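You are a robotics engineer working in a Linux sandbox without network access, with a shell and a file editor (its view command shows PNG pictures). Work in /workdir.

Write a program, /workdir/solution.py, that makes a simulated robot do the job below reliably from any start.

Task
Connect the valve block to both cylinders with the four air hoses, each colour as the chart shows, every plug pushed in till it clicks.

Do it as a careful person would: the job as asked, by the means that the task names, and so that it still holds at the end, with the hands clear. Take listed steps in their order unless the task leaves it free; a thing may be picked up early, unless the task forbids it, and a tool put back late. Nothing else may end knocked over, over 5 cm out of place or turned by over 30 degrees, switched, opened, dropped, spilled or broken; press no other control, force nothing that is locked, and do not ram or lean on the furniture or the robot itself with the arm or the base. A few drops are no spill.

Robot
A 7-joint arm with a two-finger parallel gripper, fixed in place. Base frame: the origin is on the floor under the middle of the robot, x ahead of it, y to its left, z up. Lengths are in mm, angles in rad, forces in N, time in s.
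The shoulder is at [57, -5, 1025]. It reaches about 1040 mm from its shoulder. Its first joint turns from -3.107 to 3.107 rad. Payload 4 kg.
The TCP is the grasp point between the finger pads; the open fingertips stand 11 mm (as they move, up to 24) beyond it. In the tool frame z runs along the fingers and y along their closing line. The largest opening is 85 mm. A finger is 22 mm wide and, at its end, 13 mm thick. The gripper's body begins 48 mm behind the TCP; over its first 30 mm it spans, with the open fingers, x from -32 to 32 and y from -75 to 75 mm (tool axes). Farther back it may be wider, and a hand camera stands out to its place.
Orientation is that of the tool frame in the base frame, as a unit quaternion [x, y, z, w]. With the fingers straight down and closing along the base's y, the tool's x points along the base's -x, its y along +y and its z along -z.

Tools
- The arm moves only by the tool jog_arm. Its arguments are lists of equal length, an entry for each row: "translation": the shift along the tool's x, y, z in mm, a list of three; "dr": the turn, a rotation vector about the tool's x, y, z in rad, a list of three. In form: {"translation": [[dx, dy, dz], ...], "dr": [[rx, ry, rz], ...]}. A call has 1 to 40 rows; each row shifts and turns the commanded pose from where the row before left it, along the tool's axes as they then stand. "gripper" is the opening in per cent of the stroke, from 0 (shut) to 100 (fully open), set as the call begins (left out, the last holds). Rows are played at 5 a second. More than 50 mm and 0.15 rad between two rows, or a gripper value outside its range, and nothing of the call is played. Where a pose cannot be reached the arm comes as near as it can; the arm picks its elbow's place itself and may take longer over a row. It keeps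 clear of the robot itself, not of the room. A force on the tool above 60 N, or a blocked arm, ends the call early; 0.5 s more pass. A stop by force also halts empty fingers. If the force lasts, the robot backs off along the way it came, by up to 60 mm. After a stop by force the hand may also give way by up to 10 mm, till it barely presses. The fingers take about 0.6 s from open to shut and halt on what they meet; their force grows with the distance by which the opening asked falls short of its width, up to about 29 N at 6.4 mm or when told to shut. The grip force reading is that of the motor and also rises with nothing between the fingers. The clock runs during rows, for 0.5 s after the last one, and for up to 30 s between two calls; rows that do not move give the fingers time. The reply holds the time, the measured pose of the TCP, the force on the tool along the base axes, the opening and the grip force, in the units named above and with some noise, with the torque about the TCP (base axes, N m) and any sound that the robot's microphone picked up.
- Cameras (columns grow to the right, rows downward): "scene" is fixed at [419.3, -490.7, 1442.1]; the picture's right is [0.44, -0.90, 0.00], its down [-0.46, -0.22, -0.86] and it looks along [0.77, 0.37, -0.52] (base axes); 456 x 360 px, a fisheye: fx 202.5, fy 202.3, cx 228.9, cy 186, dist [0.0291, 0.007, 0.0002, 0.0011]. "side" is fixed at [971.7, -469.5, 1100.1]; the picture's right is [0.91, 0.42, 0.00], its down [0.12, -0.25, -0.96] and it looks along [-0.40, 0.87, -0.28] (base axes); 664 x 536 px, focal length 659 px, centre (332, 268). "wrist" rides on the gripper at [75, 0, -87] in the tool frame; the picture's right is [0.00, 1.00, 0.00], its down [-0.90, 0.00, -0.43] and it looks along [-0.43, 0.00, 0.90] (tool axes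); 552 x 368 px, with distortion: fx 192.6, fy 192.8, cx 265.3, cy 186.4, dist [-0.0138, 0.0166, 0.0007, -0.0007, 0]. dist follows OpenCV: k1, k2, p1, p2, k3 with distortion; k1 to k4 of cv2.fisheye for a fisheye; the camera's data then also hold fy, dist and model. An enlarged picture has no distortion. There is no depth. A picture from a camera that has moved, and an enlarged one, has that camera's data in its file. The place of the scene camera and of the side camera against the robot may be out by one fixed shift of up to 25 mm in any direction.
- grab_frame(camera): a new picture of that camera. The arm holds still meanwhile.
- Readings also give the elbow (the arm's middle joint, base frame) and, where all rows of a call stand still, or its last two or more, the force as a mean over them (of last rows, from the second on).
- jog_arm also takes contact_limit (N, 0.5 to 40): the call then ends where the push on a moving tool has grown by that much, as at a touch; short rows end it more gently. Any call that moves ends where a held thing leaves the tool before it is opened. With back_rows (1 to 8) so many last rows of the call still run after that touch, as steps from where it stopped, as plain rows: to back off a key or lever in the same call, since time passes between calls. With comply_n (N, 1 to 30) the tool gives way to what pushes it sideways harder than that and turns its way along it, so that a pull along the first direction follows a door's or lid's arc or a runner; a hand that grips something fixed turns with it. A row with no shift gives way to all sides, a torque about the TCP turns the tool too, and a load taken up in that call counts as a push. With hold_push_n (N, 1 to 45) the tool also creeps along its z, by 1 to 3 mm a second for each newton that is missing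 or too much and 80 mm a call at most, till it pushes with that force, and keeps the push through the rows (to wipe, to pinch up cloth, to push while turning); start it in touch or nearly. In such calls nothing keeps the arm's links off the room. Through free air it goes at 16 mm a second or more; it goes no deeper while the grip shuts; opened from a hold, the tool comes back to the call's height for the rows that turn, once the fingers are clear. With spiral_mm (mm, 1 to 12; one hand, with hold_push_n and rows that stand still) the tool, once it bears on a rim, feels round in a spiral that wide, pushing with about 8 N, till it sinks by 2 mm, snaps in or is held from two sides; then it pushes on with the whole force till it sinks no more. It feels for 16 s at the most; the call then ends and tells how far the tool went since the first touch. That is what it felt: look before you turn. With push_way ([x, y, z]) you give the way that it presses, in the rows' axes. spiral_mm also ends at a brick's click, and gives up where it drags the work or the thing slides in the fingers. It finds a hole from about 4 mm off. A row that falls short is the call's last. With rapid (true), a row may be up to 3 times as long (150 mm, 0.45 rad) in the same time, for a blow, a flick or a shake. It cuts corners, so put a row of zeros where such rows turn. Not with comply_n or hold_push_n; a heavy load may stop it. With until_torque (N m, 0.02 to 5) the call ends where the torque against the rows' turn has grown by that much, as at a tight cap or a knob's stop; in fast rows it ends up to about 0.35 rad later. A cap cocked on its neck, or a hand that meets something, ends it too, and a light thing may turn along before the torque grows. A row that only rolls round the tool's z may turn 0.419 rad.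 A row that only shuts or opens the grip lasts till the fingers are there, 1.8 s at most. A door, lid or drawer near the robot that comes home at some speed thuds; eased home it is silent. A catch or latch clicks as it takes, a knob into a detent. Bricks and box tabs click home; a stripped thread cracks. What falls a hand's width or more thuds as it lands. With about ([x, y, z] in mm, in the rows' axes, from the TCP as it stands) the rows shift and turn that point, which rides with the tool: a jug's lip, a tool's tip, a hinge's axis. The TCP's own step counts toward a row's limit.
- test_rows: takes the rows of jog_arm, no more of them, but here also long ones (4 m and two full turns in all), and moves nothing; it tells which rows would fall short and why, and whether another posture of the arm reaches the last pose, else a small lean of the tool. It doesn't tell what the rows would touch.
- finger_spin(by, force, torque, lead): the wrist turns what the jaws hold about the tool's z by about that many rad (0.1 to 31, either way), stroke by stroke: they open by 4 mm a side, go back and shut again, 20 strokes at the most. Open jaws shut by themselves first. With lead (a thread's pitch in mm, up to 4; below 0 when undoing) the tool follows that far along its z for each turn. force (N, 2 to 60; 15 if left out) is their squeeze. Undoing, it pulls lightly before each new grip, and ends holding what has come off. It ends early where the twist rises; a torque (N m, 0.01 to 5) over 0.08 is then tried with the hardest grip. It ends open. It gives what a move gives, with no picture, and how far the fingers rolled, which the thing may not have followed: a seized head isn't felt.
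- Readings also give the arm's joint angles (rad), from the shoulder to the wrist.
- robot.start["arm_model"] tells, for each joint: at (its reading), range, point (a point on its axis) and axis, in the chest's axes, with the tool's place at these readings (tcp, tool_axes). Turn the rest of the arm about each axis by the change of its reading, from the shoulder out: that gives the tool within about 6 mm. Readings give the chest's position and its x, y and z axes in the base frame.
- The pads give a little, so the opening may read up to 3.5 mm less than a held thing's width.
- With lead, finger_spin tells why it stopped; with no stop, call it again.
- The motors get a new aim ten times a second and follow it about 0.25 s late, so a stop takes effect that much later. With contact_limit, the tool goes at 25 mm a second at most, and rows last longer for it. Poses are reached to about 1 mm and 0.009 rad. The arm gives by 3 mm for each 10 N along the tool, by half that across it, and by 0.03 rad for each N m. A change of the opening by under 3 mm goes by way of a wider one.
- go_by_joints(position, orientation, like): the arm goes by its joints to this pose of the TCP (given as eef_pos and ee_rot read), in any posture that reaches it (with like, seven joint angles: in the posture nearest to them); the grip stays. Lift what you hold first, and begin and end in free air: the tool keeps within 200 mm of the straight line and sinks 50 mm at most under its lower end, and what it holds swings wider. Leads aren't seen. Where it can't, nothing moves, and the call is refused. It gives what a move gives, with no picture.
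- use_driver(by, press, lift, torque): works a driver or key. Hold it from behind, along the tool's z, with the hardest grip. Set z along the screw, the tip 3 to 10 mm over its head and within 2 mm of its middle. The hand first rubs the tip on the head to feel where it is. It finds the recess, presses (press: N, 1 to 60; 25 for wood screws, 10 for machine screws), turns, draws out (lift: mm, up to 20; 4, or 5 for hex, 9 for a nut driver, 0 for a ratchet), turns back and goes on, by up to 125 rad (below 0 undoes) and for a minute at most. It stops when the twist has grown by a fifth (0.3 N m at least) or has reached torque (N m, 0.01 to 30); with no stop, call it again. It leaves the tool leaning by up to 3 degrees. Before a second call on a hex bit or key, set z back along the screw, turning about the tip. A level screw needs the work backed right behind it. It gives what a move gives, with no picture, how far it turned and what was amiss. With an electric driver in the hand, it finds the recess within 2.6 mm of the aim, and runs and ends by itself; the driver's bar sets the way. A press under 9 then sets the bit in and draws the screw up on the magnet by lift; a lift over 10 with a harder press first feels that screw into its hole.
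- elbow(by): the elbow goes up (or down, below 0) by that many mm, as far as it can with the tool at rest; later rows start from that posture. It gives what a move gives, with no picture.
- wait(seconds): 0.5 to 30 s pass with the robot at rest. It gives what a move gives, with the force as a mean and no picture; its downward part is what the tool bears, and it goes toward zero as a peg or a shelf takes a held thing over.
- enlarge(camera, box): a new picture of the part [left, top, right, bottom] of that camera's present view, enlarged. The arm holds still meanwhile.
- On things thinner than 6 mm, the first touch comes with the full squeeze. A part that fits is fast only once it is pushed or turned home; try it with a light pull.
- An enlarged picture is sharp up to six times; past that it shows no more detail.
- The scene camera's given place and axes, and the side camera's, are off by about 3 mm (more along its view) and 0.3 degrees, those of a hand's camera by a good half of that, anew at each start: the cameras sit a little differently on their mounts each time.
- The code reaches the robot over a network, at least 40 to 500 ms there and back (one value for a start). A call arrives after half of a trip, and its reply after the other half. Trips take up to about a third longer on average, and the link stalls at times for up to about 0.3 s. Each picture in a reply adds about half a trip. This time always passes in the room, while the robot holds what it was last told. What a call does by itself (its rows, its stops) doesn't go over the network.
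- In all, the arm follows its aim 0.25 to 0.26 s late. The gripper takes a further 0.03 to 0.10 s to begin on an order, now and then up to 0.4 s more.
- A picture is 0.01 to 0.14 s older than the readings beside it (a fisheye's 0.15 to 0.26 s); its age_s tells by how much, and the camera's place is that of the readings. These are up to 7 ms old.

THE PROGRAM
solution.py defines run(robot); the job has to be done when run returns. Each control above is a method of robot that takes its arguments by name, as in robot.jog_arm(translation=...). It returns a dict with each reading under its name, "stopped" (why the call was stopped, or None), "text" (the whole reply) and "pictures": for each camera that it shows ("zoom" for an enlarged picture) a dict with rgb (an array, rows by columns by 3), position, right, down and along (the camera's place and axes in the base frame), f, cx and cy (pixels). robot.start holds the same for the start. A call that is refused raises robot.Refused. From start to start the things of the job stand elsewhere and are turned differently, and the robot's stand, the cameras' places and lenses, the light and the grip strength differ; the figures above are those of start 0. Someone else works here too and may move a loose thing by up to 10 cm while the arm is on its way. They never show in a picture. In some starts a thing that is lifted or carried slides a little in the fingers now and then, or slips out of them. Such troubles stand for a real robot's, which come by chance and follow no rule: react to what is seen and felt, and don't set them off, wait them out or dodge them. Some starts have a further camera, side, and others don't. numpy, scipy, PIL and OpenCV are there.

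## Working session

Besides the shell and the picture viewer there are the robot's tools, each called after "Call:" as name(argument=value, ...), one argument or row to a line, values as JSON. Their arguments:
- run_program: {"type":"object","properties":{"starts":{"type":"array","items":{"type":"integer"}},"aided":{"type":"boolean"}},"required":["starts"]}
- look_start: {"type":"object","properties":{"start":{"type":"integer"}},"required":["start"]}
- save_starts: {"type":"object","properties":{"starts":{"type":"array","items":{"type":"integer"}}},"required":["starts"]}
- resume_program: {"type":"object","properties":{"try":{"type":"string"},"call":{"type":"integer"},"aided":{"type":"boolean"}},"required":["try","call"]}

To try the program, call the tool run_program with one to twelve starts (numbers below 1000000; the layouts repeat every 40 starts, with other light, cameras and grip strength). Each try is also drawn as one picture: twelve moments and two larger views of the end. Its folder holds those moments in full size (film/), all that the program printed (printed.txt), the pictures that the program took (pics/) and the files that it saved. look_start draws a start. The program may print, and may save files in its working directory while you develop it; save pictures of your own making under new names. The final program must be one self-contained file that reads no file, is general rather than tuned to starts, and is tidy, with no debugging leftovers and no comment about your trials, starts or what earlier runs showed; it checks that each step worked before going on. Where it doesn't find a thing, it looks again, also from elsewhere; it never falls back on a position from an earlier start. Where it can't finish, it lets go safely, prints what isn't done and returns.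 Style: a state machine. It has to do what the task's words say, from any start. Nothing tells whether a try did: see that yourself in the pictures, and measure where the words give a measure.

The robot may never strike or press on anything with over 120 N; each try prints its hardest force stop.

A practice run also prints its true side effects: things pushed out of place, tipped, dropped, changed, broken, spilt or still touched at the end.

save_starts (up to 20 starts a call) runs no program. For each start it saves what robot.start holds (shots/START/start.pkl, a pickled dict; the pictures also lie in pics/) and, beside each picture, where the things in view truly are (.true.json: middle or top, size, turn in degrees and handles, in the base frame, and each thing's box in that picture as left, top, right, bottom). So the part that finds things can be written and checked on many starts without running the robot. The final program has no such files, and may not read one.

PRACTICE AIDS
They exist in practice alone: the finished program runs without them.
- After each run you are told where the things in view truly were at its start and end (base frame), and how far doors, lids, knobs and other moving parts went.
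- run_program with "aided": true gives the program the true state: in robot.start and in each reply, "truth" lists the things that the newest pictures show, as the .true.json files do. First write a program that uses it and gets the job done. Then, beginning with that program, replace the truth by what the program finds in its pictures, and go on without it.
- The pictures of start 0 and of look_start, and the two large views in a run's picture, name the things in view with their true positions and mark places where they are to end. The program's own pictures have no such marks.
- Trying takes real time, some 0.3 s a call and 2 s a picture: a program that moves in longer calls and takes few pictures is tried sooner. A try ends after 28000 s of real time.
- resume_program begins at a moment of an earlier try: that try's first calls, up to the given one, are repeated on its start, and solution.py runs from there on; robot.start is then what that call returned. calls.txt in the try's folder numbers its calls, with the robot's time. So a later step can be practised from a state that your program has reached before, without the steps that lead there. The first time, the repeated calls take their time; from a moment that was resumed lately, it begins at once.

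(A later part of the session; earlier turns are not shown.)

```bash
cd /workdir; cp tmp/final_035.py solution.py; cat src/e_job.py; cat hook_edge.py
```

```text
# ---------------------------------------------------------------- the job

class State(enum.Enum):
    """Each state is worked by the method of Job with its name, which returns the next state."""
    FIND_RAIL = enum.auto()
    MEASURE_PORTS = enum.auto()
    READ_CHART = enum.auto()
    SURVEY = enum.auto()
    CHOOSE = enum.auto()
    TRACE_HOSE = enum.auto()
    DRAW_IN = enum.auto()
    EXAMINE = enum.auto()
    GRASP = enum.auto()
    SHIFT = enum.auto()
    HOIST = enum.auto()
    CARRY = enum.auto()
    AIM = enum.auto()
    PUSH = enum.auto()
    TUG = enum.auto()
    RELEASE = enum.auto()
    BACK_OUT = enum.auto()
    PUT_DOWN = enum.auto()
    LET_GO = enum.auto()
    INSPECT = enum.auto()
    REGRASP = enum.auto()
    PARK = enum.auto()
    DONE = enum.auto()


VIEW_H, HOVER_H, SWEEP_H, SHIFT_H, CARRY_H, HANG_H = 280.0, 105.0, 26.5, 53.0, 100.0, 485.0
HANG_BACK = 85.0
STAND_OFF, ENTERED, SEATED_GAP = 26.0, 3.0, 6.0
PUSH_FORCES, TUG_FORCE = (12, 15, 18), 6
# Fingers that are shut further than this no longer hold a sleeve.
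SLEEVE_GAP = 9.0
# A held plug sags, so it is aimed above the bore; after each miss by the next of these.
AIM_ABOVE = (0.6, 2.0, -1.0)
# The step among hoses: a stop comes late, and a connected hose that is caught must not be drawn tight by then.
CREEP = 2.0
# A hose that is drawn in may snag on the table's edge; a pull that lasts tells that some hose is taut.
MOST_SNAGS, TAUT_FORCE = 6, 3.0
MOST_TRIES = 12


class Job:
    """The state machine."""

    def __init__(self, robot):
        self.arm = Arm(robot)
        self.kinematics = self.arm.kinematics
        self.table = table_colour(self.arm.wide.rgb)
        self.lookouts = self.look_around()
        self.rail = self.bench = self.wiring = None
        # For each colour: what has been tried with it, and where along the rail its free plug should be.
        self.tries, self.swept = Counter(), Counter()
        self.vain, self.expected = {colour: [] for colour in COLOURS}, {}
        # The plug in work: as it lay (plug), how it is taken (hold), and as it sits in the tool frame (held).
        self.colour = self.port = self.plug = self.landing = self.hold = self.held = self.mouth = None
        self.misses, self.found_in_port = 0, False
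        # Ports whose plug hasn't clicked, and ports whose plug has clicked and has been seen home.
        self.doubtful, self.confirmed = set(), set()

    def run(self):
        state = State.FIND_RAIL
        while state is not State.DONE:
            trace("==", state.name, self.colour, self.port)  #DEV
            try:
                state = getattr(self, state.name.lower())()
            except self.arm.robot.Refused as why:
                print(f"Refused during {state.name}: {why}")
                state = State.DONE if state is State.PARK else State.PARK

    # ---- helpers

    def pose_at(self, u, w, h, turn=0.0, pitch=0.0):
        heading = self.rail.heading + turn
        return self.kinematics.within_reach(Pose(self.rail.world([u, w, h]), heading, lean_toward(heading, pitch)))

    def at_height(self, pose, h):
        return self.kinematics.within_reach(pose.at_height(self.rail.table + h))

    def aloft(self, pose, h):
        """The pose at a height, turned back as far as the wrist needs it up there."""
        roll, limit = self.kinematics.roll(pose), np.interp(h, (150, 330), (ROLL_LIMIT, JOINT_ROLL))
        return self.at_height(Pose(pose.place, pose.heading - roll + np.clip(roll, -limit, limit)), h)

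    def look_around(self):
        """Pictures of the table from ever new places."""
        arm = self.arm
        ahead, z = self.kinematics.azimuth(arm.tcp), max(arm.tcp[2], 1100.0)
        yield arm.wide
        for radius, side in itertools.product((340, 450), (0, 0.6, -0.6, 1.2, -1.2)):
            place = self.kinematics.shoulder * [1, 1, 0] + radius * level(ahead + side) + z * UP
            if arm.tcp[2] < z - 100:
                arm.move(arm.pose.at_height(z - 100))
            arm.jump(arm.nearest_turn(Pose(place, ahead + side), self.kinematics.roll(arm.pose)))
            arm.move(arm.pose, rest=1)
            yield arm.look("search")

    def open_ports(self, colour):
        return [port for port in self.wiring[colour] if port not in self.bench.seated]

    def to_do(self):
        return [colour for colour in COLOURS if self.open_ports(colour) and self.tries[colour] < MOST_TRIES]

    def tether(self):
        """The port that already holds the other end of the hose in work, if any."""
        return next((port for port in self.wiring[self.colour] if port in self.bench.seated), None)

    def rise(self, h):
        if self.arm.pose.place[2] < self.rail.table + h - 1:
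            self.arm.move(self.at_height(self.arm.pose, h))

    def travel(self, pose):
        """Take the empty hand to a pose high over the table, and get the elbow up on the way."""
        arm, roll = self.arm, self.kinematics.roll
        self.rise(200)
        if abs(arm.reply["joint angles"][2]) > 0.5 or abs(roll(arm.pose) - roll(pose)) > 2.5:
            arm.move(Pose(pose.place, pose.heading - roll(pose) + np.clip(roll(arm.pose), -2.5, 2.5), pose.lean))
            arm.jump(pose)
        return arm.move(arm.nearest_turn(pose, roll(pose)), rest=2, gripper=100)

    def scan(self, w, u=-40.0):
        """Look down on a stretch of the table and note what lies there."""
        self.travel(self.arm.nearest_turn(self.pose_at(u, np.clip(w, -380, 380), VIEW_H, np.pi)))
        picture = self.arm.zoom(self.rail.world([u - 15, w, 0]), 1.5, "over")
        self.bench.update(picture, self.bench.loose_scores(picture, self.table))
        trace("seen", [p for c in COLOURS for p in self.bench.plugs[c]])  #DEV

    def lies_under(self, colour):
        """Whether another loose hose lies across this one."""
        for other in COLOURS:
            places = self.bench.touching(colour, other)
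            if other != colour and len(self.open_ports(other)) == 2 and len(places) > 3:
                picture = self.arm.zoom(places.mean(0), 3.0, "cross")
                scores = self.bench.loose_scores(picture, self.table)
                below = cuts(picture, scores, colour, other, self.rail.table)
                above = cuts(picture, scores, other, colour, self.rail.table)
                trace("cuts", colour, other, below, above)  #DEV
                if below > above:
                    return True
        return False

    def ways(self, colour):
        """Ways to begin a hose, as (cost, colour, plug, port, landing of the far plug)."""
        bench, ways = self.bench, []
        plugs, loop = bench.plugs[colour][:2], PORT_W[list(self.wiring[colour])]
        buried = sum(loop.min() - 60 < self.rail.local(plug.place)[1] < loop.max() + 60
                     for other in COLOURS if other != colour
                     for plug in bench.plugs[other][:len(self.open_ports(other))])
        base = 0.1 * COLOURS.index(colour) + 0.8 * buried + 1.5 * self.lies_under(colour) + 0.5 * self.tries[colour]
        for plug in plugs:
            taking = min((grasp.cost for grasp in bench.grasps(plug)), default=20)
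            bend = sum(np.sign(np.cross(plug.axis, other.place - plug.place)[2]) for other in plugs)
            for side in (-1, 1):
                port = min(self.wiring[colour], key=lambda port: side * PORT_W[port])
                laying, *landing = bench.landing(colour, port, side, self.wiring)
                ways.append((base + taking + laying + 0.7 * (bend * side < 0), colour, plug, port, landing))
                trace("way", ways[-1][:4], base, laying, bend * side)  #DEV
        return ways

    def setback(self, grasp):
        """What speaks against a grasp after like ones have come to nothing."""
        return sum(0.5 * (other.width == grasp.width) + (np.linalg.norm(other.pose.place - grasp.pose.place) < 12)
                   for other in self.vain[self.colour] if other.direct == grasp.direct)

    def stand_off(self, heading):
        """The hand's pose with the held plug a little before its port, at the turn nearest to a heading."""
        place = self.rail.ports[self.port] - (PLUG_TIP + STAND_OFF) * self.rail.axes[:, 0] + HOLD_DEPTH * UP
        return Pose(place, heading + wrap(self.rail.heading - heading))

    def swings(self, pose):
        """The turn of the wrist at a pose, and the swing from there to the port, that suit both arm and hose."""
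        goal, roll = self.stand_off(pose.heading), self.kinematics.roll
        tether = self.tether()
        side = 0 if tether is None else np.sign(self.rail.local(pose.place)[1] - PORT_W[tether])
        natural = wrap(goal.heading - pose.heading + 1.3 * side) - 1.3 * side
        options = []
        for swing, turns in itertools.product((natural, natural - 2 * np.pi * np.sign(natural)), (-1, 0, 1)):
            start = self.arm.nearest_turn(pose, 2 * np.pi * turns)
            worst = max(abs(roll(start)), abs(roll(Pose(goal.place, start.heading + swing))))
            options.append((worst + 10 * (worst > ROLL_LIMIT) + 3 * abs(side) * (swing != natural), start, swing))
        return min(options, key=lambda option: option[0])[1:]

    def clear_height(self, start, goal, h, room):
        """The least height from h upward at which the hand has that much room on its way."""
        path = [start.toward(goal, part) for part in np.linspace(0, 1, 12)]
        while h < 200 and min(self.bench.room(self.at_height(pose, h), 15) for pose in path) < room:
            h += 10
        return h

    def carried(self, *poses, **options):
        """Move with a plug in the hand; tells whether it is still there."""
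        self.arm.move(*map(self.kinematics.within_reach, poses), **options)
        return self.arm.gap > 0.6 * self.hold.width

    def look_at_hold(self):
        """Measure how the plug sits between the fingers; returns the picture."""
        arm = self.arm
        picture = arm.zoom(arm.tcp + arm.tool @ [-24, 0, HOLD_DEPTH], 3.6, "held")
        guess = Plug(self.colour, arm.tcp + arm.tool @ self.held.place, arm.tool @ self.held.axis)
        plug = fit_plug(picture, colour_scores(picture.rgb, self.table), guess, [6, 1.5, 3, 0.03, 0.2])
        self.held = Plug(self.colour, (plug.place - arm.tcp) @ arm.tool, plug.axis @ arm.tool, plug.misfit)
        trace("held", self.held.place, self.held.axis * 100, plug.misfit)  #DEV
        note("held", (len(_KEPT) - 1, plug.__dict__))  #DEV
        return picture

    def depth(self):
        """How far the held plug's tip is inside its port."""
        return (self.arm.tcp + self.arm.tool @ self.held.at(PLUG_TIP) - self.mouth) @ self.rail.axes[:, 0]

    # ---- states

    def find_rail(self):
        """Look for the blocks, from ever new places."""
        self.rail = next(filter(None, map(find_rail, self.lookouts)), None)
        _RAIL[0] = self.rail  #DEV
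        return State.MEASURE_PORTS if self.rail else State.PARK

    def measure_ports(self):
        """Measure the ports from three sides, which also calibrates the hand camera."""
        arm, sightings = self.arm, []
        first = arm.nearest_turn(self.pose_at(-80, -130, VIEW_H, 0.5, 0.2), -np.pi + 0.5)
        arm.move(Pose(first.place, arm.pose.heading))
        arm.jump(first)
        for u, w, h, turn, pitch in ((-70, -160, 120, 0.45, 0.2), (-60, 0, 120, 0, 0.45), (-70, 160, 120, -0.3, 0.1)):
            arm.move(arm.nearest_turn(self.pose_at(u, w, h, turn, pitch), self.kinematics.roll(arm.pose)), rest=3)
            if not sightings:
                self.table = table_colour(arm.look("table").rgb)
            picture = arm.zoom(self.rail.world([0, 0.85 * w, PORT_H]), 2.2, "ports")
            sightings.append((picture, find_bores(picture, self.table, self.rail)))
        if sum(len(bores) >= 2 for _, bores in sightings) < 2:
            return State.FIND_RAIL
        rail, correction, miss = fit_rail(self.rail, sightings)
        if miss > 0.5:
            return State.FIND_RAIL
        self.rail, arm.correction = rail, correction
        self.bench = Bench(self.rail, self.kinematics)
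        _RAIL[0] = self.rail  #DEV
        trace("rail", self.rail.origin, self.rail.heading, arm.correction[:3], 1000 * arm.correction[3:], miss)  #DEV
        note("rail", (self.rail.origin, self.rail.heading, arm.correction, self.table))  #DEV
        return State.READ_CHART

    def read_chart(self):
        """Read from the chart behind the blocks which colour goes to which port."""
        arm = self.arm
        for w, h, pitch in ((0, 280, 0.8), (-90, 250, 0.9), (90, 250, 0.9), (0, 200, 1.0)):
            arm.move(arm.nearest_turn(self.pose_at(-10, w, h, 0, pitch), self.kinematics.roll(arm.pose)), rest=2)
            picture = arm.look("chart")
            toward = picture.origin + 400 * locate_chart(picture, self.bench.loose_scores(picture, self.table))
            for times in (2.2, 1.7):
                self.wiring = read_wiring(arm.zoom(toward, times, "chartz"), self.rail)
                if self.wiring:
                    trace("wiring", self.wiring)  #DEV
                    return State.SURVEY
        return State.PARK

    def survey(self):
        """Look where the hoses lie."""
        self.scan(-330)
        self.scan(330)
        return State.CHOOSE

    def choose(self):
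        """Pick the next plug and its port: the free end of a begun hose, else the hose that is easiest to begin."""
        bench, rail = self.bench, self.rail
        todo = self.to_do()
        if self.doubtful or not todo:
            return State.INSPECT
        colour = min(todo, key=lambda colour: (len(self.open_ports(colour)), colour != self.colour))
        likely = [rail.local(plug.place)[1] for plug in bench.plugs[colour][:1]] or self.expected.get(colour, [])
        for w, u in [(w, -40) for w in likely] + list(itertools.product((0, 330, -330), (-40, -110))):
            self.scan(w, u)
            if bench.plugs[colour]:
                break
        else:
            self.colour = colour
            return State.TRACE_HOSE
        if len(self.open_ports(colour)) == 1:
            self.colour, self.plug, self.port = colour, bench.plugs[colour][0], self.open_ports(colour)[0]
        else:
            near = [other for other in todo for plug in bench.plugs[other] if abs(rail.local(plug.place)[1] - w) < 260]
            ways = [way for other in {colour, *near} for way in self.ways(other)]
            _, self.colour, self.plug, self.port, self.landing = min(ways, key=lambda way: way[0])
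        self.tries[self.colour] += 1
        return State.EXAMINE

    def trace_hose(self):
        """Follow a hose whose plug doesn't show to where it ends."""
        colour, tether = self.colour, self.tether()
        if tether is not None:
            self.scan(PORT_W[tether])
        self.plug, self.port = self.bench.hidden_plug(colour, tether), self.open_ports(colour)[0]
        self.tries[colour] += 1 if self.plug else 4
        trace("end", self.plug)  #DEV
        if self.plug is None:
< truncated lines 298-325 >
...mine(self):
        """Look at the plug from close above, and decide how to take it."""
        arm, bench, plug = self.arm, self.bench, self.plug
        for _ in range(3):
            hover = Pose(plug.at(10), heading_of(plug.axis))
            heights = np.arange(HOVER_H, VIEW_H, 10)
            h = next((h for h in heights if bench.room(self.at_height(hover, h), FULL_GAP) > 15), VIEW_H)
            hover, _ = self.swings(self.at_height(hover, h))
            arm.move(self.at_height(hover, max(h, arm.pose.place[2] - self.rail.table - 100)), hover, rest=2)
            picture = arm.zoom(plug.at(-5), 2.8, "plug")
            scores = bench.loose_scores(picture, self.table)
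            bench.update(picture, scores)
            seen = sorted(bench.plugs[self.colour], key=lambda other: np.linalg.norm(other.place - plug.place))[:1]
            seen.append(bench.hidden_plug(self.colour, self.tether()))
            near = next((other for other in seen if other and picture.holds(picture.project(other.place), 10)),
                        Plug(self.colour, plug.place, plug.axis, hidden=True))
            moved = np.linalg.norm(near.place - plug.place) > 25 or near.axis @ plug.axis < 0.8
            plug = near
            if not moved:
                break
        if not plug.hidden:
            plug = fit_lying_plug(picture, scores, plug)
        trace("fit", near, plug)  #DEV
        note("plug", (len(_KEPT) - 1, plug.__dict__))  #DEV
        if plug.place[2] < self.rail.table + PLUG_RADIUS + 4:
            plug.place = picture.on_plane(picture.project(plug.place), self.rail.table + PLUG_RADIUS)[0]
        end = None if plug.hidden else bench.hidden_plug(self.colour, self.tether())
        options = [(grasp.cost + 3 * (other is end) + self.setback(grasp), other, grasp)
                   for other in filter(None, (plug, end)) for grasp in bench.grasps(other)]
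        if not options:
            return State.CHOOSE
        _, self.plug, self.hold = min(options, key=lambda option: option[0])
        trace("grasp", self.hold.pose, self.hold.gap, self.hold.width, self.hold.direct, self.hold.cost)  #DEV
        return State.GRASP

    def grasp(self):
        """Feel down to the plug, shut the fingers, and tell by their gap what they hold."""
        arm, hold = self.arm, self.hold
        self.vain[self.colour].append(hold)
        pose = self.swings(hold.pose)[0] if hold.direct else arm.nearest_turn(hold.pose)
        if abs(pose.heading - arm.pose.heading) > 0.5:
            self.rise(160)
        arm.move(self.at_height(pose, arm.pose.place[2] - self.rail.table), gripper=100 * hold.gap / FULL_GAP)
        if not arm.move(pose.shifted(50 * UP)) or not arm.settle(pose.shifted(22 * UP), 0.8):
            return State.LET_GO
        low = arm.pose.shifted(-22 * UP)
        if not (arm.move(low.shifted(7 * UP), step=4, contact_limit=4)
                and arm.move(low, step=2, rest=1, contact_limit=3)):
            arm.move(arm.pose.shifted(0.5 * UP), rest=1)
        short = arm.tcp[2] - pose.place[2]
        if short > 8:
            return State.LET_GO
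        arm.grip(0)
        if not hold.width - 3.8 < arm.gap < hold.width + 4:
            return State.LET_GO
        centred = arm.tool * [1, 0, 1]
        self.held = Plug(self.colour, (self.plug.place - arm.tcp) @ centred, self.plug.axis @ centred)
        if not hold.direct or short > 3.5 or arm.gap > hold.width + 0.6:
            return State.SHIFT
        self.misses = 0
        return State.HOIST if self.tether() is None else State.CARRY

    def shift(self):
        """Move a plug that lies badly to a free place nearby."""
        arm = self.arm
        pose = self.bench.free_place(self.plug, arm.pose, self.tether())
        trace("shift", pose)  #DEV
        if pose is None:
            return State.LET_GO
        start = arm.pose.shifted(-35 * self.plug.hidden * level(heading_of(self.plug.axis)))
        h = self.clear_height(start, pose, SHIFT_H, 2)
        if self.carried(arm.pose.shifted(8 * UP), self.at_height(start, h), self.at_height(pose, h),
                        step=CREEP, turn=0.1, contact_limit=6):
            arm.move(arm.pose.at_height(pose.place[2]), step=3, contact_limit=3)
        return State.LET_GO

    def hoist(self):
        """Lift the whole hose, turn it toward the rail, and lay it out with its far plug at the landing."""
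        arm, rail = self.arm, self.rail
        start, (touchdown, end) = arm.pose, self.landing
        goal = self.stand_off(start.heading + self.swings(start)[1])
        u, w, _ = rail.local(start.place + 70 * level(start.heading))
        high = self.aloft(Pose(rail.world([np.clip(u, -140, -40), np.clip(w, -420, 420), 0]), start.heading), HANG_H)
        heading = self.aloft(Pose(touchdown, goal.heading), HANG_H).heading
        over = self.aloft(Pose(touchdown + HANG_BACK * level(heading), heading), HANG_H)
        across = [self.aloft(high.toward(over, part), HANG_H) for part in (0.25, 0.5, 0.75, 1)]
        down = [self.aloft(over.toward(goal, np.sin(angle)), CARRY_H + 340 * np.cos(angle))
                for angle in np.linspace(0, np.pi / 2, 7)]
        self.bench.forget(self.colour)
        self.expected[self.colour] = [w]
        if not self.carried(start.shifted(30 * UP), start.toward(high, 0.3).at_height(rail.table + 150), high, step=20):
            return State.LET_GO
        self.expected[self.colour] = [rail.local(end)[1]]
        if self.carried(*across, step=18, turn=0.1, rest=4) and self.carried(*down, step=18):
            return State.AIM
        return State.LET_GO

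    def carry(self):
        """Bring the second plug of a hose to its port."""
        arm = self.arm
        start = arm.pose
        goal = self.stand_off(start.heading + self.swings(start)[1])
        over = self.at_height(goal.shifted(-15 * self.rail.axes[:, 0]), CARRY_H)
        h = self.clear_height(start, over, CARRY_H, 10)
        self.bench.forget(self.colour)
        self.expected[self.colour] = [PORT_W[self.port]]
        path = start.shifted(30 * UP), self.at_height(start.toward(over, 0.1), h), self.at_height(over, h), over
        if not self.carried(*path, step=20, turn=0.1, contact_limit=7):
            return State.LET_GO
        return State.PUT_DOWN if arm.reply["stopped"] else State.AIM

    def aim(self):
        """Hold the plug level before its port, look at both, and line them up."""
        arm, rail = self.arm, self.rail
        inward = rail.axes[:, 0]

        def presenting(mouth, distance):
            pitch = np.clip(np.arcsin(self.held.axis[2]), -0.04, 0.45)
            pose = Pose(mouth, self.stand_off(arm.pose.heading).heading, lean_toward(rail.heading, pitch))
            return pose.shifted(-distance * inward - pose.rotation.apply(self.held.at(PLUG_TIP)))

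        for _ in range(3):
            if not self.carried(presenting(rail.ports[self.port], STAND_OFF), step=15, rest=3):
                return State.LET_GO
            tip = self.held.at(PLUG_TIP)
            picture = self.look_at_hold()
            x, _, z = self.held.place
            if self.held.misfit > 0.55 or not (-9 < x < 5 and z < 23 and -0.14 < self.held.axis[2] < 0.5):
                return State.PUT_DOWN
            if np.linalg.norm(self.held.at(PLUG_TIP) - tip) < 1.8:
                break
        self.mouth = rail.ports[self.port]
        bores = find_bores(picture, self.table, rail, 4.0)
        if self.port in bores:
            ray = picture.rays(bores[self.port])[0]
            self.mouth = picture.origin + ray * (ray @ (self.mouth - picture.origin))
        arm.settle(presenting(self.mouth + AIM_ABOVE[self.misses] * UP, 4.0), 0.6)
        self.found_in_port = False
        return State.PUSH if arm.gap > SLEEVE_GAP else State.LET_GO

    def push(self):
        """Push the plug in till it clicks, rocking it so that it doesn't jam."""
        arm, inward = self.arm, self.rail.axes[:, 0]
        if self.depth() < ENTERED:
            arm.move(arm.pose.shifted((9 - self.depth()) * inward), step=2.5, rest=2, contact_limit=10)
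        trace("depth", self.depth())  #DEV
        if self.depth() < ENTERED:
            return State.BACK_OUT
        for force in PUSH_FORCES:
            if not arm.clicked and arm.gap > SLEEVE_GAP:
                arm.bear(inward, force, self.held.place)
        trace("pull", self.depth(), arm.force @ inward, arm.clicked)  #DEV
        return State.RELEASE if arm.clicked else State.TUG

    def tug(self):
        """Try a plug that hasn't clicked with a light pull: one that was found in its port may already be home."""
        arm, inward, deepest = self.arm, self.rail.axes[:, 0], self.depth()
        for _ in range(2):
            arm.bear(-inward, TUG_FORCE)
        holds = deepest - self.depth() < 5 and arm.force @ inward > 0.75 * TUG_FORCE
        trace("MISS tug", deepest, self.depth(), arm.force @ inward, self.found_in_port, holds)  #DEV
        if self.depth() < ENTERED or (self.found_in_port and not holds):
            return State.BACK_OUT
        arm.bear(inward, PUSH_FORCES[0])
        if arm.clicked or self.found_in_port:
            return State.RELEASE
        arm.bear(inward, 1)
        self.doubtful.add(self.port)
        return State.LET_GO

    def release(self):
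        """Take the load off a plug that is home, and note it."""
        self.arm.bear(self.rail.axes[:, 0], 2)
        self.bench.seated[self.port], self.vain[self.colour] = self.colour, []
        return State.LET_GO

    def back_out(self):
        """Draw back a plug that hasn't gone in, to aim it anew."""
        arm = self.arm
        trace("MISS", self.depth(), arm.force @ self.rail.axes)  #DEV
        back = max(STAND_OFF + self.depth(), 0) * self.rail.axes[:, 0]
        if not arm.move(arm.pose.shifted(-back), step=3, contact_limit=16) or arm.gap < SLEEVE_GAP:
            self.doubtful.add(self.port)
            return State.LET_GO
        self.misses += 1
        return State.AIM if self.misses < len(AIM_ABOVE) else State.PUT_DOWN

    def put_down(self):
        """Lay a badly held plug on the table, to take it anew."""
        arm = self.arm
        plug = Plug(self.colour, arm.tcp + arm.tool @ self.held.place, arm.tool @ self.held.axis)
        pose = self.bench.free_place(plug, arm.pose, self.tether())
        if pose:
            self.expected[self.colour] = [self.rail.local(pose.place)[1]]
            pose = pose.at_height(max(pose.place[2], self.rail.table + 25))
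            if self.carried(self.at_height(arm.pose, 80), self.at_height(pose, 80), pose.shifted(20 * UP), step=15):
                arm.move(pose, step=3, contact_limit=3)
        return State.LET_GO

    def let_go(self):
        """Open the fingers a little, lift them away, and open them wide so that nothing hangs on."""
        arm = self.arm
        arm.grip(max(arm.gap + 11, 16))
        arm.move(self.kinematics.within_reach(arm.pose.shifted(45 * UP)), step=15)
        arm.grip(next((gap for gap in (FULL_GAP, 60, 40) if self.bench.room(arm.pose, gap) > 5), arm.gap))
        return State.CHOOSE

    def inspect(self):
        """Look whether each plug that has clicked is still home, and whether a doubtful one sticks in its port."""
        arm, rail, seated = self.arm, self.rail, self.bench.seated
        colours = {port: colour for colour, ports in self.wiring.items() for port in ports}
        self.confirmed = set()
        for group in ((0, 1), (2, 3, 4, 5), (6, 7)):
            ports, w = [port for port in group if port in seated or port in self.doubtful], PORT_W[list(group)].mean()
            if not ports:
                continue
            self.travel(arm.nearest_turn(self.pose_at(-50, w, 190, np.pi)))
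            picture = arm.zoom(rail.world([-15, w, PORT_H]), 3.0, "seat")
            scores = colour_scores(picture.rgb, self.table)
            for port in ports:
                plug = plug_in_port(picture, scores, rail, port, colours[port])
                trace("seat", port, plug)  #DEV
                if plug and port in seated and rail.local(plug.at(SLEEVE_FRONT))[0] > -SEATED_GAP:
                    self.confirmed.add(port)
                    continue
                seated.pop(port, None)
                self.doubtful.discard(port)
                if plug and self.tries[plug.colour] < MOST_TRIES:
                    self.colour, self.port, self.plug = plug.colour, port, plug
                    return State.REGRASP
        return State.CHOOSE if self.to_do() else State.PARK

    def regrasp(self):
        """Take hold of a plug that sticks half in its port."""
        arm = self.arm
        self.tries[self.colour] += 3
        pose = arm.nearest_turn(Pose(self.plug.at(-2) + HOLD_DEPTH * UP, self.rail.heading))
        self.travel(self.at_height(pose, 200))
        arm.move(pose.shifted(35 * UP), gripper=100 * 25 / FULL_GAP)
        arm.settle(pose.shifted(28 * UP), 0.8)
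        if arm.move(arm.pose.shifted(-28 * UP), step=4, rest=1, contact_limit=4):
            arm.grip(0)
        if not 11 < arm.gap < 16.5:
            self.doubtful.add(self.port)
            return State.LET_GO
        self.held = Plug(self.colour, (self.plug.place - arm.tcp) @ arm.tool, self.plug.axis @ arm.tool)
        self.mouth, self.misses = self.rail.ports[self.port], 0
        self.found_in_port = True
        return State.PUSH

    def park(self):
        """Leave the hand open and clear, and tell what isn't done."""
        if self.bench:
            self.arm.grip(self.arm.gap + 11)
            self.rise(VIEW_H)
        if not self.wiring:
            why = "the chart could not be read" if self.bench else "the ports were not found"
            print(f"Not done: no hose is connected, since {why}.")
            return State.DONE
        missing = [f"{colour} hose to {PORT_NAMES[port]}" for colour, ports in self.wiring.items()
                   for port in ports if port not in self.confirmed]
        print("Not done: " + ", ".join(missing) if missing else "All four hoses are connected as the chart shows.")
        print(list(self.tries.values()))  #DEV
        return State.DONE


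def run(robot):
    Job(robot).run()

import random
_carry=Job.carry
def carry(job):
    done=job.__dict__.setdefault('hung',set())
    if job.colour in done: return _carry(job)
    done.add(job.colour)
    arm=job.arm; st=arm.pose; w0=PORT_W[job.tether()]
    random.seed(int(arm.reply['t']*10))
    w=w0+random.uniform(-130,130)
    goal=job.stand_off(st.heading+job.swings(st)[1])
    turn=wrap(np.pi/2*np.sign(job.rail.local(st.place)[1]-w0+1e-3))
    p=arm.nearest_turn(job.pose_at(-275,w,60,turn), job.kinematics.roll(st))
    trace("HANG",job.colour,w-w0)
    arm.move(st.shifted(30*UP),job.at_height(st.toward(p,0.1),110),job.at_height(p,110),p,job.at_height(p,10),step=15,contact_limit=7)
    arm.grip(40); arm.move(job.at_height(arm.pose,130)); job.bench.forget(job.colour); job.expected[job.colour]=[w]
    return State.CHOOSE
Job.carry=carry
```

```bash
cd /workdir; cat src/c_arm.py src/d_plan.py; cat dr.py ls.py; ls runs | tail -20
```

```text
# ---------------------------------------------------------------- the arm

@dataclass
class Pose:
    """A pose of the hand: fingers down, camera behind the TCP as seen along the heading.

    The heading is not wrapped, so that it tells which way the wrist has to turn.
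    lean is a level rotation vector that tips the whole hand.
    """
    place: np.ndarray
    heading: float
    lean: np.ndarray = field(default_factory=lambda: np.zeros(3))

    @property
    def rotation(self):
        return Rotation.from_rotvec(self.lean) * Rotation.from_rotvec(self.heading * UP) * FINGERS_DOWN

    def shifted(self, by):
        return Pose(self.place + by, self.heading, self.lean)

    def at_height(self, z):
        return self.shifted((z - self.place[2]) * UP)

    def toward(self, other, part):
        return Pose(*(a + part * (b - a) for a, b in ((self.place, other.place), (self.heading, other.heading),
                                                      (self.lean, other.lean))))


def lean_toward(heading, angle):
    """The lean that makes the fingers point that far toward a heading."""
    return angle * np.cross(level(heading), UP)


def hand_points(gap):
    """Points on the outside of the fingers, the gripper's body and the camera, in the tool frame."""
    half = gap / 2
    rings = [(-11, 11, half + 13, 23), (-11, 11, half + 13, 8), (-12, 12, half + 15, -10), (-18, 18, half + 32, -25),
             (-20, 20, min(half + 50, 75), -40), (-32, 32, 72, -48), (-38, 38, 72, -78), (-45, 60, 45, -100),
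             (55, 93, 22, -72), (55, 97, 22, -105)]
    return np.array([[x, y, z] for x0, x1, y1, z in rings
                     for x in np.linspace(x0, x1, 2 + int((x1 - x0) / 15))
                     for y in np.linspace(-y1, y1, 2 + int(y1 / 7))])


def clearance(points, boxes):
    """The least distance of any of the points from the boxes; below zero inside."""
    outside = np.maximum(boxes[:, 0] - points[:, None], points[:, None] - boxes[:, 1])
    return float(np.min(np.linalg.norm(np.maximum(outside, 0), axis=2) + np.minimum(outside.max(2), 0)))


class Kinematics:
    """The arm's joints, to choose a posture with the elbow up and the wrist free to turn."""

    def __init__(self, start):
        model = start["arm_model"]
        chest, origin = np.array(start["chest axes"]), np.array(start["chest position"])
        self.zero, self.limit = np.array(model["at"]), np.array(model["range"])[:, 1]
        self.points, self.axes = np.array(model["point"]) @ chest + origin, unit(np.array(model["axis"]) @ chest)
        self.tcp, self.tool = np.array(model["tcp"]) @ chest + origin, (np.array(model["tool_axes"]) @ chest).T
        self.shoulder = np.append(self.points[0, :2], self.points[1, 2])
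        self.hand_length = np.linalg.norm(self.tcp - self.points[5])
        self.upper_arm, self.forearm = (np.linalg.norm(self.points[i] - self.points[i + 2]) for i in (1, 3))
        self.folded = abs(self.upper_arm + self.forearm * np.exp(1j * self.limit[3]))

    def forward(self, joints):
        """The TCP, the tool's axes, and each joint's point and axis at these joint angles."""
        turn, shift, points, axes = np.eye(3), np.zeros(3), [], []
        for point, axis, angle in zip(self.points, self.axes, joints - self.zero):
            points.append(turn @ point + shift)
            axes.append(turn @ axis)
            step = cv2.Rodrigues(axis * angle)[0]
            turn, shift = turn @ step, shift + turn @ (point - step @ point)
        return turn @ self.tcp + shift, turn @ self.tool, np.array(points), np.array(axes)

    def azimuth(self, place):
        return heading_of(place - self.shoulder)

    def roll(self, pose):
        """The angle of the last joint with the elbow straight up."""
        return pose.heading + np.pi - self.azimuth(pose.place)

    def posture(self, pose):
        """Joint angles for a pose, with the elbow up and away from the joints' limits."""
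        joints = np.array([self.azimuth(pose.place), 0.7, 0, 1.6, 0, 0.85, self.roll(pose)])
        goal = pose.rotation.as_matrix()
        for _ in range(60):
            tcp, tool, points, axes = self.forward(joints)
            error = np.append((pose.place - tcp) / 300, cv2.Rodrigues(goal @ tool.T)[0])
            jacobian = np.vstack([np.cross(axes, tcp - points).T / 300, axes.T])
            inverse = jacobian.T @ np.linalg.inv(jacobian @ jacobian.T + 1e-4 * np.eye(6))
            wish = -np.sign(joints) * np.maximum(np.abs(joints) - self.limit + 0.5, 0) * [1, 1, 1, 0, 1, 1, 1]
            wish[2] -= 0.15 * joints[2]
            step = inverse @ (error - jacobian @ wish) + wish
            joints += step * min(1, 0.4 / max(np.abs(step).max(), 1e-9))
        return joints

    def wrist(self, pose):
        return pose.place - self.hand_length * pose.rotation.apply(UP) - self.shoulder

    def stretch(self, pose):
        """How far the wrist would be beyond its reach."""
        return np.linalg.norm(self.wrist(pose)) - self.upper_arm - self.forearm + REACH_MARGIN

    def cramp(self, pose):
        """How far the wrist would be too near to the shoulder."""
        return self.folded + REACH_MARGIN - np.linalg.norm(self.wrist(pose))

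    def bend(self, pose):
        """The angle between the forearm and the hand, with the elbow up."""
        wrist = self.wrist(pose)
        distance = np.linalg.norm(wrist)
        cosine = (self.forearm ** 2 + distance ** 2 - self.upper_arm ** 2) / (2 * self.forearm * distance)
        slope = np.arcsin(wrist[2] / distance) - np.arccos(np.clip(cosine, -1, 1))
        return np.arccos((np.cos(slope) * level(heading_of(wrist)) + np.sin(slope) * UP) @ pose.rotation.apply(UP))

    def within_reach(self, pose):
        """The pose, leaned outward or inward as far as is needed to reach it."""
        for angle in np.arange(0, 0.7, 0.02) * (-1 if self.cramp(pose) > 0 else 1):
            leaned = Pose(pose.place, pose.heading, pose.lean + lean_toward(self.azimuth(pose.place), angle))
            if max(self.stretch(leaned), self.cramp(leaned), self.bend(leaned) - self.limit[5] + BEND_MARGIN) <= 0:
                break
        return leaned


class Arm:
    """Moves the hand through poses, keeps track of the commanded one and takes pictures."""

    def __init__(self, robot):
        self.robot, self.reply = robot, robot.start
        self.kinematics = Kinematics(robot.start)
        self.adopt_reading()
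        self.wide = Picture(robot.start["pictures"]["wrist"])
        self.camera_place, self.camera_axes = (self.wide.origin - self.tcp) @ self.tool, self.tool.T @ self.wide.axes
        self.correction = np.zeros(6)

    @property
    def tcp(self):
        return np.array(self.reply["eef_pos"])

    @property
    def tool(self):
        return Rotation.from_quat(self.reply["ee_rot"]).as_matrix()

    @property
    def gap(self):
        return self.reply["finger_gap"]

    @property
    def force(self):
        return np.array(self.reply.get("mean force", self.reply["force"]))

    @property
    def clicked(self):
        return "snap" in str(self.reply.get("heard"))

    def adopt_reading(self):
        """Take the measured pose as the commanded one, with the heading that the wrist stands at."""
        turn = Rotation.from_quat(self.reply["ee_rot"]) * FINGERS_DOWN.inv()
        z = turn.apply(UP)
        lean = np.cross(UP, z) / np.sinc(np.arccos(np.clip(z[2], -1, 1)) / np.pi)
        heading = (Rotation.from_rotvec(lean).inv() * turn).as_rotvec()[2]
        near = self.reply["joint angles"][6] - np.pi + self.kinematics.azimuth(self.tcp)
        self.pose = Pose(self.tcp, near + wrap(heading - near), lean)

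    def nearest_turn(self, pose, roll=0.0):
        """The same pose with the whole turn of the wrist that is nearest to a roll."""
        off = self.kinematics.roll(pose) - roll
        return Pose(pose.place, pose.heading + wrap(off) - off, pose.lean)

    def move(self, *poses, step=45.0, turn=0.14, rest=0, **options):
        """Go through the poses in straight lines; tells whether the last one was reached."""
        path = [self.pose]
        for pose in poses:
            last = path[-1]
            angle = abs(pose.heading - last.heading) + np.linalg.norm(pose.lean - last.lean)
            count = int(np.ceil(max(np.linalg.norm(pose.place - last.place) / step, angle / turn, 1)))
            path += [last.toward(pose, (i + 1) / count) for i in range(count)]
        path += [path[-1]] * rest
        for first in range(0, len(path) - 1, 40):
            part = path[first:first + 41]
            back = [pose.rotation.inv() for pose in part]
            self.reply = self.robot.jog_arm(
                translation=[r.apply(b.place - a.place).tolist() for r, a, b in zip(back, part, part[1:])],
                dr=[(a * b.inv()).as_rotvec().tolist() for a, b in zip(back, back[1:])], **options)
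            self.pose = part[-1]
            trace("move", self.pose, options, self.reply)  #DEV
            if self.reply["stopped"] or "out of reach" in self.reply["text"]:
                self.adopt_reading()
                return False
            if np.linalg.norm(self.tcp - self.pose.place) > 12:
                self.adopt_reading()
        return True

    def settle(self, pose, tolerance=0.5):
        """Go to a pose and make up for what the hand falls short of it."""
        aim = pose
        for _ in range(4):
            if not self.move(aim, rest=2):
                return False
            miss = pose.place - self.tcp
            if np.linalg.norm(miss) < tolerance:
                break
            aim = aim.shifted(miss)
        return True

    def bear(self, way, force, pivot=None):
        """Bear on something with a force; with a pivot in the tool frame, rock the hand to and fro about it."""
        pitches = [0.0] * 8 if pivot is None else [0.0] * 5 + [-0.02] * 5 + [0.02] * 5
        options = {} if pivot is None else {"about": pivot.tolist()}
        self.reply = self.robot.jog_arm(translation=[[0, 0, 0]] * len(pitches), dr=[[0, pitch, 0] for pitch in pitches],
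                                        hold_push_n=force, push_way=(way @ self.tool).tolist(), **options)
        trace("move", self.pose, dict(hold_push_n=force), self.reply)  #DEV
        self.adopt_reading()

    def grip(self, gap):
        self.move(self.pose, rest=2, gripper=100 * min(gap / FULL_GAP, 1))

    def jump(self, pose):
        """Go to a pose in free air, in a good posture."""
        try:
            self.reply = self.robot.go_by_joints(position=pose.place.tolist(),
                                                 orientation=pose.rotation.as_quat().tolist(),
                                                 like=self.kinematics.posture(pose).tolist())
        except self.robot.Refused as why:
            trace("refused", pose, str(why))  #DEV
            return self.move(pose)
        trace("jump", pose, {}, self.reply)  #DEV
        self.adopt_reading()
        if self.reply["stopped"]:
            return False
        self.pose = Pose(pose.place, self.pose.heading + wrap(pose.heading - self.pose.heading), pose.lean)
        return True

    def look(self, name=None):
        reply = self.robot.grab_frame(camera="wrist")
        picture = Picture(reply["pictures"]["wrist"]).corrected(self.correction)
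        keep(name, picture, self, reply)  #DEV
        return picture

    def zoom(self, point, times, name=None):
        """An enlarged picture around a point."""
        view = self.wide.placed(self.tcp + self.tool @ self.camera_place, self.tool @ self.camera_axes)
        half = view.size / times / 2
        middle = np.clip(view.project(point), half, view.size - half)
        box = np.round(np.append(middle - half, middle + half)).astype(int).tolist()
        reply = self.robot.enlarge(camera="wrist", box=box)
        picture = Picture(reply["pictures"]["zoom"]).corrected(self.correction)
        keep(name, picture, self, reply)  #DEV
        return picture

# ---------------------------------------------------------------- planning

HOLD_DEPTH, HOSE_WIDTH = 17.0, 4.5
# A plug is taken with its tip this much down in the fingers, since the hose's weight turns it up.
PITCH = 0.1
FINGER_THICKNESS, FINGER_WIDTH = 13.0, 22.0
CHART_BOX = np.array([[150, -400, 0], [500, 400, 280]])
# The strip of table in front of the rail on which plugs are put down, and the table's edge.
LANE_U, LANE_W, EDGE_U = (-160.0, -50.0), 470.0, -238.0
# A hose's far plug is let down near LAY_U; it is then dragged to that part of its distance from the port.
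LAY_U, DRAGGED_TO = -105.0, 0.6


@dataclass
class Grasp:
    """A way to take a plug. Only a direct one, on the sleeve with the camera behind it, lets it be plugged in."""
    pose: Pose
    gap: float
    width: float
    direct: bool
    cost: float


class Bench:
    """What is known about the table: the rail, the seated plugs, and where loose hoses were last seen."""

    def __init__(self, rail, kinematics):
        self.rail, self.kinematics = rail, kinematics
        self.seated = {}
        self.points = {colour: np.zeros((0, 3)) for colour in COLOURS}
        self.plugs = {colour: [] for colour in COLOURS}

    def obstacles(self):
        plugs = [[[-36, PORT_W[port] - 8, PORT_H - 8], [0, PORT_W[port] + 8, PORT_H + 8]] for port in self.seated]
        return np.concatenate([RAIL_BOXES, np.reshape(plugs, (-1, 2, 3))])

    def room(self, pose, gap):
        """The distance between the hand and the nearest fixed thing."""
        points = self.rail.local(pose.place + pose.rotation.apply(hand_points(gap)))
        return clearance(points, np.concatenate([self.obstacles(), [CHART_BOX]]))

    def loose_scores(self, picture, table):
        free = ~self.rail.silhouette(picture, self.obstacles())
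        return {colour: score * free for colour, score in colour_scores(picture.rgb, table).items()}

    def update(self, picture, scores):
        """Replace what is known about the part of the table that the picture shows."""
        rail = self.rail

        def shown(points, margin):
            u, w, _ = rail.local(points).T
            return picture.holds(picture.project(points), margin) & (u > EDGE_U - 32) & (u < 150) & (np.abs(w) < 640)

        for colour in COLOURS:
            pixels = np.argwhere(ndimage.median_filter(scores[colour], 3) > 0.5)[:, ::-1]
            points = picture.on_plane(pixels, rail.table + HOSE_WIDTH) if len(pixels) else np.zeros((0, 3))
            points = np.unique(np.round(points[shown(points, 0)]), axis=0)
            self.points[colour] = np.vstack([self.points[colour][~shown(self.points[colour], 0)], points])
            spotted = spot_plugs(picture, scores, colour, rail.table + PLUG_RADIUS)
            fresh = [plug for plug in spotted if shown(plug.place, 10)]
            old = [plug for plug in self.plugs[colour] if not shown(plug.place, 10)
                   and all(np.linalg.norm(plug.place - other.place) > 15 for other in fresh)]
            self.plugs[colour] = sorted(fresh + old, key=lambda plug: plug.misfit)

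    def forget(self, colour):
        self.points[colour], self.plugs[colour] = np.zeros((0, 3)), []

    def touching(self, one, other):
        """The places where two hoses come close."""
        if not len(self.points[one]) or not len(self.points[other]):
            return np.zeros((0, 3))
        return self.points[one][cKDTree(self.points[other]).query(self.points[one])[0] < 4]

    def clutter(self, plug):
        """Points of all that lies near a plug, but for the plug itself, and which of them are on other plugs."""
        points = np.vstack(list(self.points.values()))
        points = points[np.linalg.norm(points - plug.place, axis=1) < 260]
        points = points[~covered(points, plug, 2.5)]
        thick = np.zeros(len(points), bool)
        for other in itertools.chain(*self.plugs.values()):
            if np.linalg.norm(other.place - plug.place) > 10:
                thick |= covered(points, other, 1.0)
        return points, thick

    def follow(self, colour, place, way):
        """Places along a hose, each with its direction there, from a place onward and across short gaps."""
        own, steps = self.points[colour], []
        place = np.append(place[:2], self.rail.table + HOSE_WIDTH)
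        while len(steps) < 70:
            bits = (own[np.linalg.norm(own - place - reach * way, axis=1) < 3 + reach / 3] for reach in (7, 14, 21, 28))
            ahead = next((bit.mean(0) for bit in bits if len(bit) >= 6), None)
            if ahead is None:
                break
            own = own[np.linalg.norm(own - place, axis=1) > 6]
            way, place = unit((way + unit(ahead - place)) * [1, 1, 0]), ahead
            steps.append((place, way))
        return steps

    def course(self, colour, tether):
        """The visible course of a hose, from the port that holds it, if any."""
        own = self.points[colour]
        if not len(own):
            return []
        anchor = self.rail.world([-60, 0 if tether is None else PORT_W[tether], 0])
        first = own[np.linalg.norm(own - anchor, axis=1).argmin()]
        return max((self.follow(colour, first, level(self.rail.heading + turn)) for turn in (np.pi, 2, -2, 0)), key=len)

    def hidden_plug(self, colour, tether):
        """A plug that doesn't show, taken to be where its hose ends; None if the hose doesn't show either."""
        course = self.course(colour, tether)
        if len(course) < 8:
            return None
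        place, way = course[-1][0], unit(course[-1][0] - course[-6][0])
        return Plug(colour, place - 10 * way, way, hidden=True)

    def overlaid(self, plug):
        """Whether another hose lies on a plug's sleeve, so that the fingers would take both."""
        points = np.vstack([points for colour, points in self.points.items() if colour != plug.colour])
        along, across, _ = ((points - plug.place) @ frame_of(level(heading_of(plug.axis)))).T
        return np.sum((along > 1) & (along < SLEEVE_FRONT - 3) & (np.abs(across) < PLUG_RADIUS + 2)) > 15

    def holds_on(self, plug):
        """Places at which to take a plug, as (place, heading, width, cost): sleeve, nipple, or the hose behind."""
        heading, holds = heading_of(plug.axis), []
        if not plug.hidden:
            cost = 2.0 * self.overlaid(plug)
            holds += [(plug.at(along), heading, 2 * PLUG_RADIUS, cost + 0.03 * abs(along)) for along in (0, 3, -3, -6)]
            holds.append((plug.at(PLUG_TIP), heading, 7.0, cost + 1.0))
        hose, first = self.follow(plug.colour, plug.at(PLUG_END), -level(heading)), 3 if plug.hidden else 1
        for k, (place, way) in enumerate(hose[first:first + 40:2]):
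            holds.append((place - HOSE_WIDTH / 2 * UP, heading_of(-way), HOSE_WIDTH, 1.15 + 0.1 * k))
        return holds

    def grasps(self, plug):
        """All ways to take a plug, the best first."""
        points, thick = self.clutter(plug)
        grasps = []
        for place, heading, width, cost in self.holds_on(plug):
            along, across, _ = ((points - place) @ frame_of(level(heading))).T
            beside = (np.abs(along) < FINGER_WIDTH / 2 + 1) & (np.abs(across) > width / 2 + 2)
            plays, crowded = [], False
            for side in (1, -1):
                here = beside & (side * across > 0)
                free, free_of_plugs = (np.min(side * across[kind], initial=99) - width / 2
                                       for kind in (here, here & thick))
                if free < FINGER_THICKNESS + 3:
                    cost += 2.0 if free_of_plugs > FINGER_THICKNESS + 3 else 6.0
                    crowded |= free < FINGER_THICKNESS - 2
                plays.append(np.clip((free - FINGER_THICKNESS) / 2, 2.0, 7.0))
            gap = width + sum(plays)
            middle = place + (plays[0] - plays[1]) / 2 * level(heading + np.pi / 2)
            for turn, pitch, extra in ((0, PITCH, 0), (0, -0.04, 0.15), (np.pi, 0, 0.1)):
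                head_on = width == 2 * PLUG_RADIUS and not turn
                wish = lean_toward(heading, head_on * np.clip(np.arcsin(plug.axis[2]) + pitch, 0, 0.4))
                pose = self.kinematics.within_reach(Pose(middle + HOLD_DEPTH * UP, heading + turn, wish))
                forced = np.linalg.norm(pose.lean - wish)
                lowest = self.rail.table + PLUG_RADIUS + 8 * np.linalg.norm(pose.lean) + 4 * forced
                pose.place = np.append(middle[:2], max(middle[2], lowest) - 0.7 * (width < 2 * PLUG_RADIUS))
                pose = pose.shifted(-HOLD_DEPTH * pose.rotation.apply(UP))
                direct, room = head_on and not crowded and forced < 0.03, self.room(pose, gap)
                if room > 1.5:
                    grasps.append(Grasp(pose, gap, width, direct, cost + extra + 0.6 * (not direct) + 2 * forced
                                        + 0.02 * (7 - min(plays)) + 0.15 * max(7 - room, 0)))
        return sorted(grasps, key=lambda grasp: grasp.cost)

    def distance_to_clutter(self, places, but=None):
        points = np.vstack([[[0, 0, 0]]] + [points for colour, points in self.points.items() if colour != but])
        return cKDTree(points[:, :2]).query(np.asarray(places)[..., :2])[0]

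    def free_place(self, plug, hand, tether):
        """The hand's pose that puts a held plug down nearby, where it can be taken directly.

        tether is the port that holds the hose's other end, if any.
        """
        rail, points = self.rail, self.clutter(plug)[0]
        along, across, _ = ((points - plug.place) @ frame_of(plug.axis)).T
        tree = cKDTree(np.vstack([[0, 0], points[(along > 0) | (along < -90) | (np.abs(across) > 6)][:, :2]]))
        options, turns = [], (0, 0.5, -0.5, 1, -1, 1.5, -1.5)
        for du, dw, turn in itertools.product(range(-200, 141, 20), range(-200, 201, 20), turns):
            place, heading = plug.place + rail.axes @ [du, dw, 0], heading_of(plug.axis) + turn
            u, w, _ = rail.local(place)
            if LANE_U[0] < u < LANE_U[1] + 50 * (abs(w) > 300) and abs(w) < LANE_W:
                near = tree.query([(place + s * level(heading))[:2] for s in (-10, 5, 25)])[0].min()
                slack = 370 - np.linalg.norm(place - rail.ports[tether]) if tether is not None else 0
                cost = np.hypot(du, dw) / 60 + abs(turn) + max(32 - near, 0) / 3 + max(-slack, 0) / 10
                options.append((cost, place, turn))
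        for _, place, turn in sorted(options, key=lambda option: option[0]):
            place[2] = rail.table + PLUG_RADIUS
            again = Pose(place + HOLD_DEPTH * UP, heading_of(plug.axis) + turn)
            spin = Rotation.from_rotvec(turn * UP)
            pose = Pose(place + spin.apply(hand.place - plug.place), hand.heading + turn, spin.apply(hand.lean))
            if (self.kinematics.stretch(again) < -25 and self.kinematics.stretch(pose) < 0
                    and abs(self.kinematics.roll(pose)) < ROLL_LIMIT
                    and self.room(again, 30) > 14 and self.room(pose, 30) > 4):
                return pose
        return None

    def sweeps(self, colour, tether):
        """Ways for the fingers to draw in a hose that hangs over the edge, as (side, corners as (u, w), cost).

        They start at the edge, outside the loops of the connected hoses, and keep to it so as not to hook one.
        """
        course = self.rail.local([place for place, _ in self.course(colour, tether)])
        u = EDGE_U + FINGER_WIDTH / 2 + 3
        w = next((place for place in course if place[0] < u + 4), course[-1])[1]
        for side, along_edge in itertools.product((1, -1), (0, 80, 160, 240)):
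            turn, end = PORT_W[tether] + side * np.array([max(along_edge, side * (w - PORT_W[tether])), 350])
            path = np.array([(u, w), (u, turn), (LAY_U, end)])
            track = np.vstack([np.linspace(a, b, int(np.linalg.norm(b - a) / 10) + 1) for a, b in zip(path, path[1:])])
            near = self.distance_to_clutter(self.rail.world(np.pad(track, ((0, 0), (0, 1)))), colour) < 28
            crossing = near @ np.where(track[:, 0] > u + 10, 0.3, 0.05)
            yield side, path, crossing + len(track) / 50 + 9 * (abs(end) > LANE_W)

    def landing(self, colour, port, side, wiring):
        """Where the far plug is to touch down while the near one goes to a port, as (cost, place, where it ends up)."""
        loops = [PORT_W[list(ports)] for ports in wiring.values() if all(p in self.seated for p in ports)]
        strands = np.ravel([0.7 * loop + 0.3 * loop.mean() for loop in loops])
        options = []
        for off, distance in itertools.product((0, 20, -20), range(380, 259, -20)):
            first, last = PORT_W[port] + side * distance * np.array([1, DRAGGED_TO])
            place, end = self.rail.world([[LAY_U + off, first, PLUG_RADIUS], [LAY_U + off, last, PLUG_RADIUS]])
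            cost = (380 - distance + abs(off)) / 200 + np.sum(np.maximum(80 - np.abs(strands - last), 0)) / 25
            cost += np.maximum(70 - self.distance_to_clutter([place, end], colour), 0) @ [0.02, 0.05]
            cost += max(abs(first) - LANE_W + 20, 0) / 10 + max(self.kinematics.stretch(Pose(end, 0)) + 60, 0) / 10
            options.append((cost, place, end))
        return min(options, key=lambda option: option[0])


def covered(points, plug, margin):
    """Which points of the table lie under a plug as seen from above."""
    along, across, _ = ((points - plug.place) @ frame_of(level(heading_of(plug.axis)))).T
    radius = np.where((along > -9 - 2 * margin) & (along < SLEEVE_FRONT + 2 * margin), PLUG_RADIUS, 4.5)
    return (along > PLUG_END - margin) & (along < PLUG_TIP + 2 * margin) & (np.abs(across) < radius + margin)
import sys,glob,re
for r in sorted(glob.glob('runs/%s_*'%sys.argv[1])):
    print('#',r); st=None; last=None
    for l in open(r+'/log.txt'):
        l=l.rstrip()
        if l.startswith('== '):
            if st=='DRAW_IN': print('    DRAW from',first,'->',last)
            st=l.split()[1]; first=None
            if st=='EXAMINE': who=l[11:]
            if st in('SHIFT','PUT_DOWN','REGRASP','TUG','BACK_OUT'): print('     ',st)
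        elif l.startswith('HANG'): print(' ',l); 
        elif l.startswith('end'): print('   ',l)
        elif l.startswith('fit'): print('      fit',who,re.findall(r'\((.*?)\)',l)[1])
        elif l.startswith('  ') and st=='DRAW_IN':
            m=re.search(r'P\((\[.*?\])',l).group(1)
            if "'contact_limit': 4" in l and first is None: first=m+(' STOP' if 'stopped' in l else '')
            last=m+' '+re.search(r'err\[.*?\] F\[.*?\]',l).group(0)+(' STOP' if 'stopped' in l else '')+(' REACH' if 'out of reach' in l else '')
import sys,re,glob
# compact story of runs: one line per try; only odd tries unless -a
al='-a' in sys.argv
for r in [d for a in sys.argv[1:] if a!='-a' for d in sorted(glob.glob('runs/'+a+('*' if '_' not in a else '')))]:
    tries=[];cur=None;t=0
    for l in open(r+'/log.txt'):
        l=l.rstrip()
        if l.startswith('  '):
            t=l.split()[0]
            if cur is not None:
                if 'out of reach' in l: cur.append('!REACH(%s)'%re.search(r'row \d+: (.{0,22})',l).group(1))
                elif 'left the' in l or 'slip' in l or 'lost' in l: cur.append('!LOST')
                elif 'stopped' in l and st not in('PUSH','TUG'): cur.append('!stop' if st!='GRASP' else '.touch')
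                if 'thud' in l: cur.append('!thud')
            continue
        if l.startswith('== '):
            st=l.split()[1]
            if st=='CHOOSE': cur=['t'+str(t)]; tries.append(cur)
            elif st=='EXAMINE': cur.append(l.split()[2][0]+l.split()[3])
            elif st in('SHIFT','PUT_DOWN','REGRASP') : cur.append('!'+st)
            elif st in('HOIST','CARRY','INSPECT') and cur is not None: cur.append(st[0])
            elif st=='FIND_RAIL' and t!=0: print(r,'REFIND')
        elif l.startswith('fit'): cur.append(re.findall(r'\((.*?)\)',l)[1])
        elif l.startswith('grasp'): x=l.split(); cur.append('g%.0f/%.0f c%s'%(float(x[-4]),float(x[-3]),x[-1])+(' l'+x[-5][1:-1] if x[-5]!='l0.00)' else ''))
        elif l.startswith('held'): last=l
        elif l.startswith('pull'): cur.append('ok%.1f'%float(l.split()[1]))
        elif l.startswith('MISS'): cur.append('!'+l+' '+last)
        elif l.startswith('shift'): cur.append(l[6:])
        elif l.startswith('seat'): cur.append(l.split()[1]+':'+('%.0f'%(float(l.split()[2].split('[')[1])+18) if 'None' not in l else '!None'))
        elif l.startswith('refused'): print(r,l[:200])
        if l.startswith('== PUT_DOWN'): cur.append(last)
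    print('#',r[5:],'t',t,len(tries)-1,'tries')
    for c in tries:
        s=' '.join(c)
        if al or '!' in s or ('ok' not in s and ' I' not in s): print('  ',s)
038_start130
038_start132
038_start133
038_start135
038_start137
038_start138
038_start140
039_start130
040_start10
040_start15
040_start17
040_start21
040_start28
040_start5
041_start15
041_start17
041_start2
041_start21
041_start28
041_start30
```

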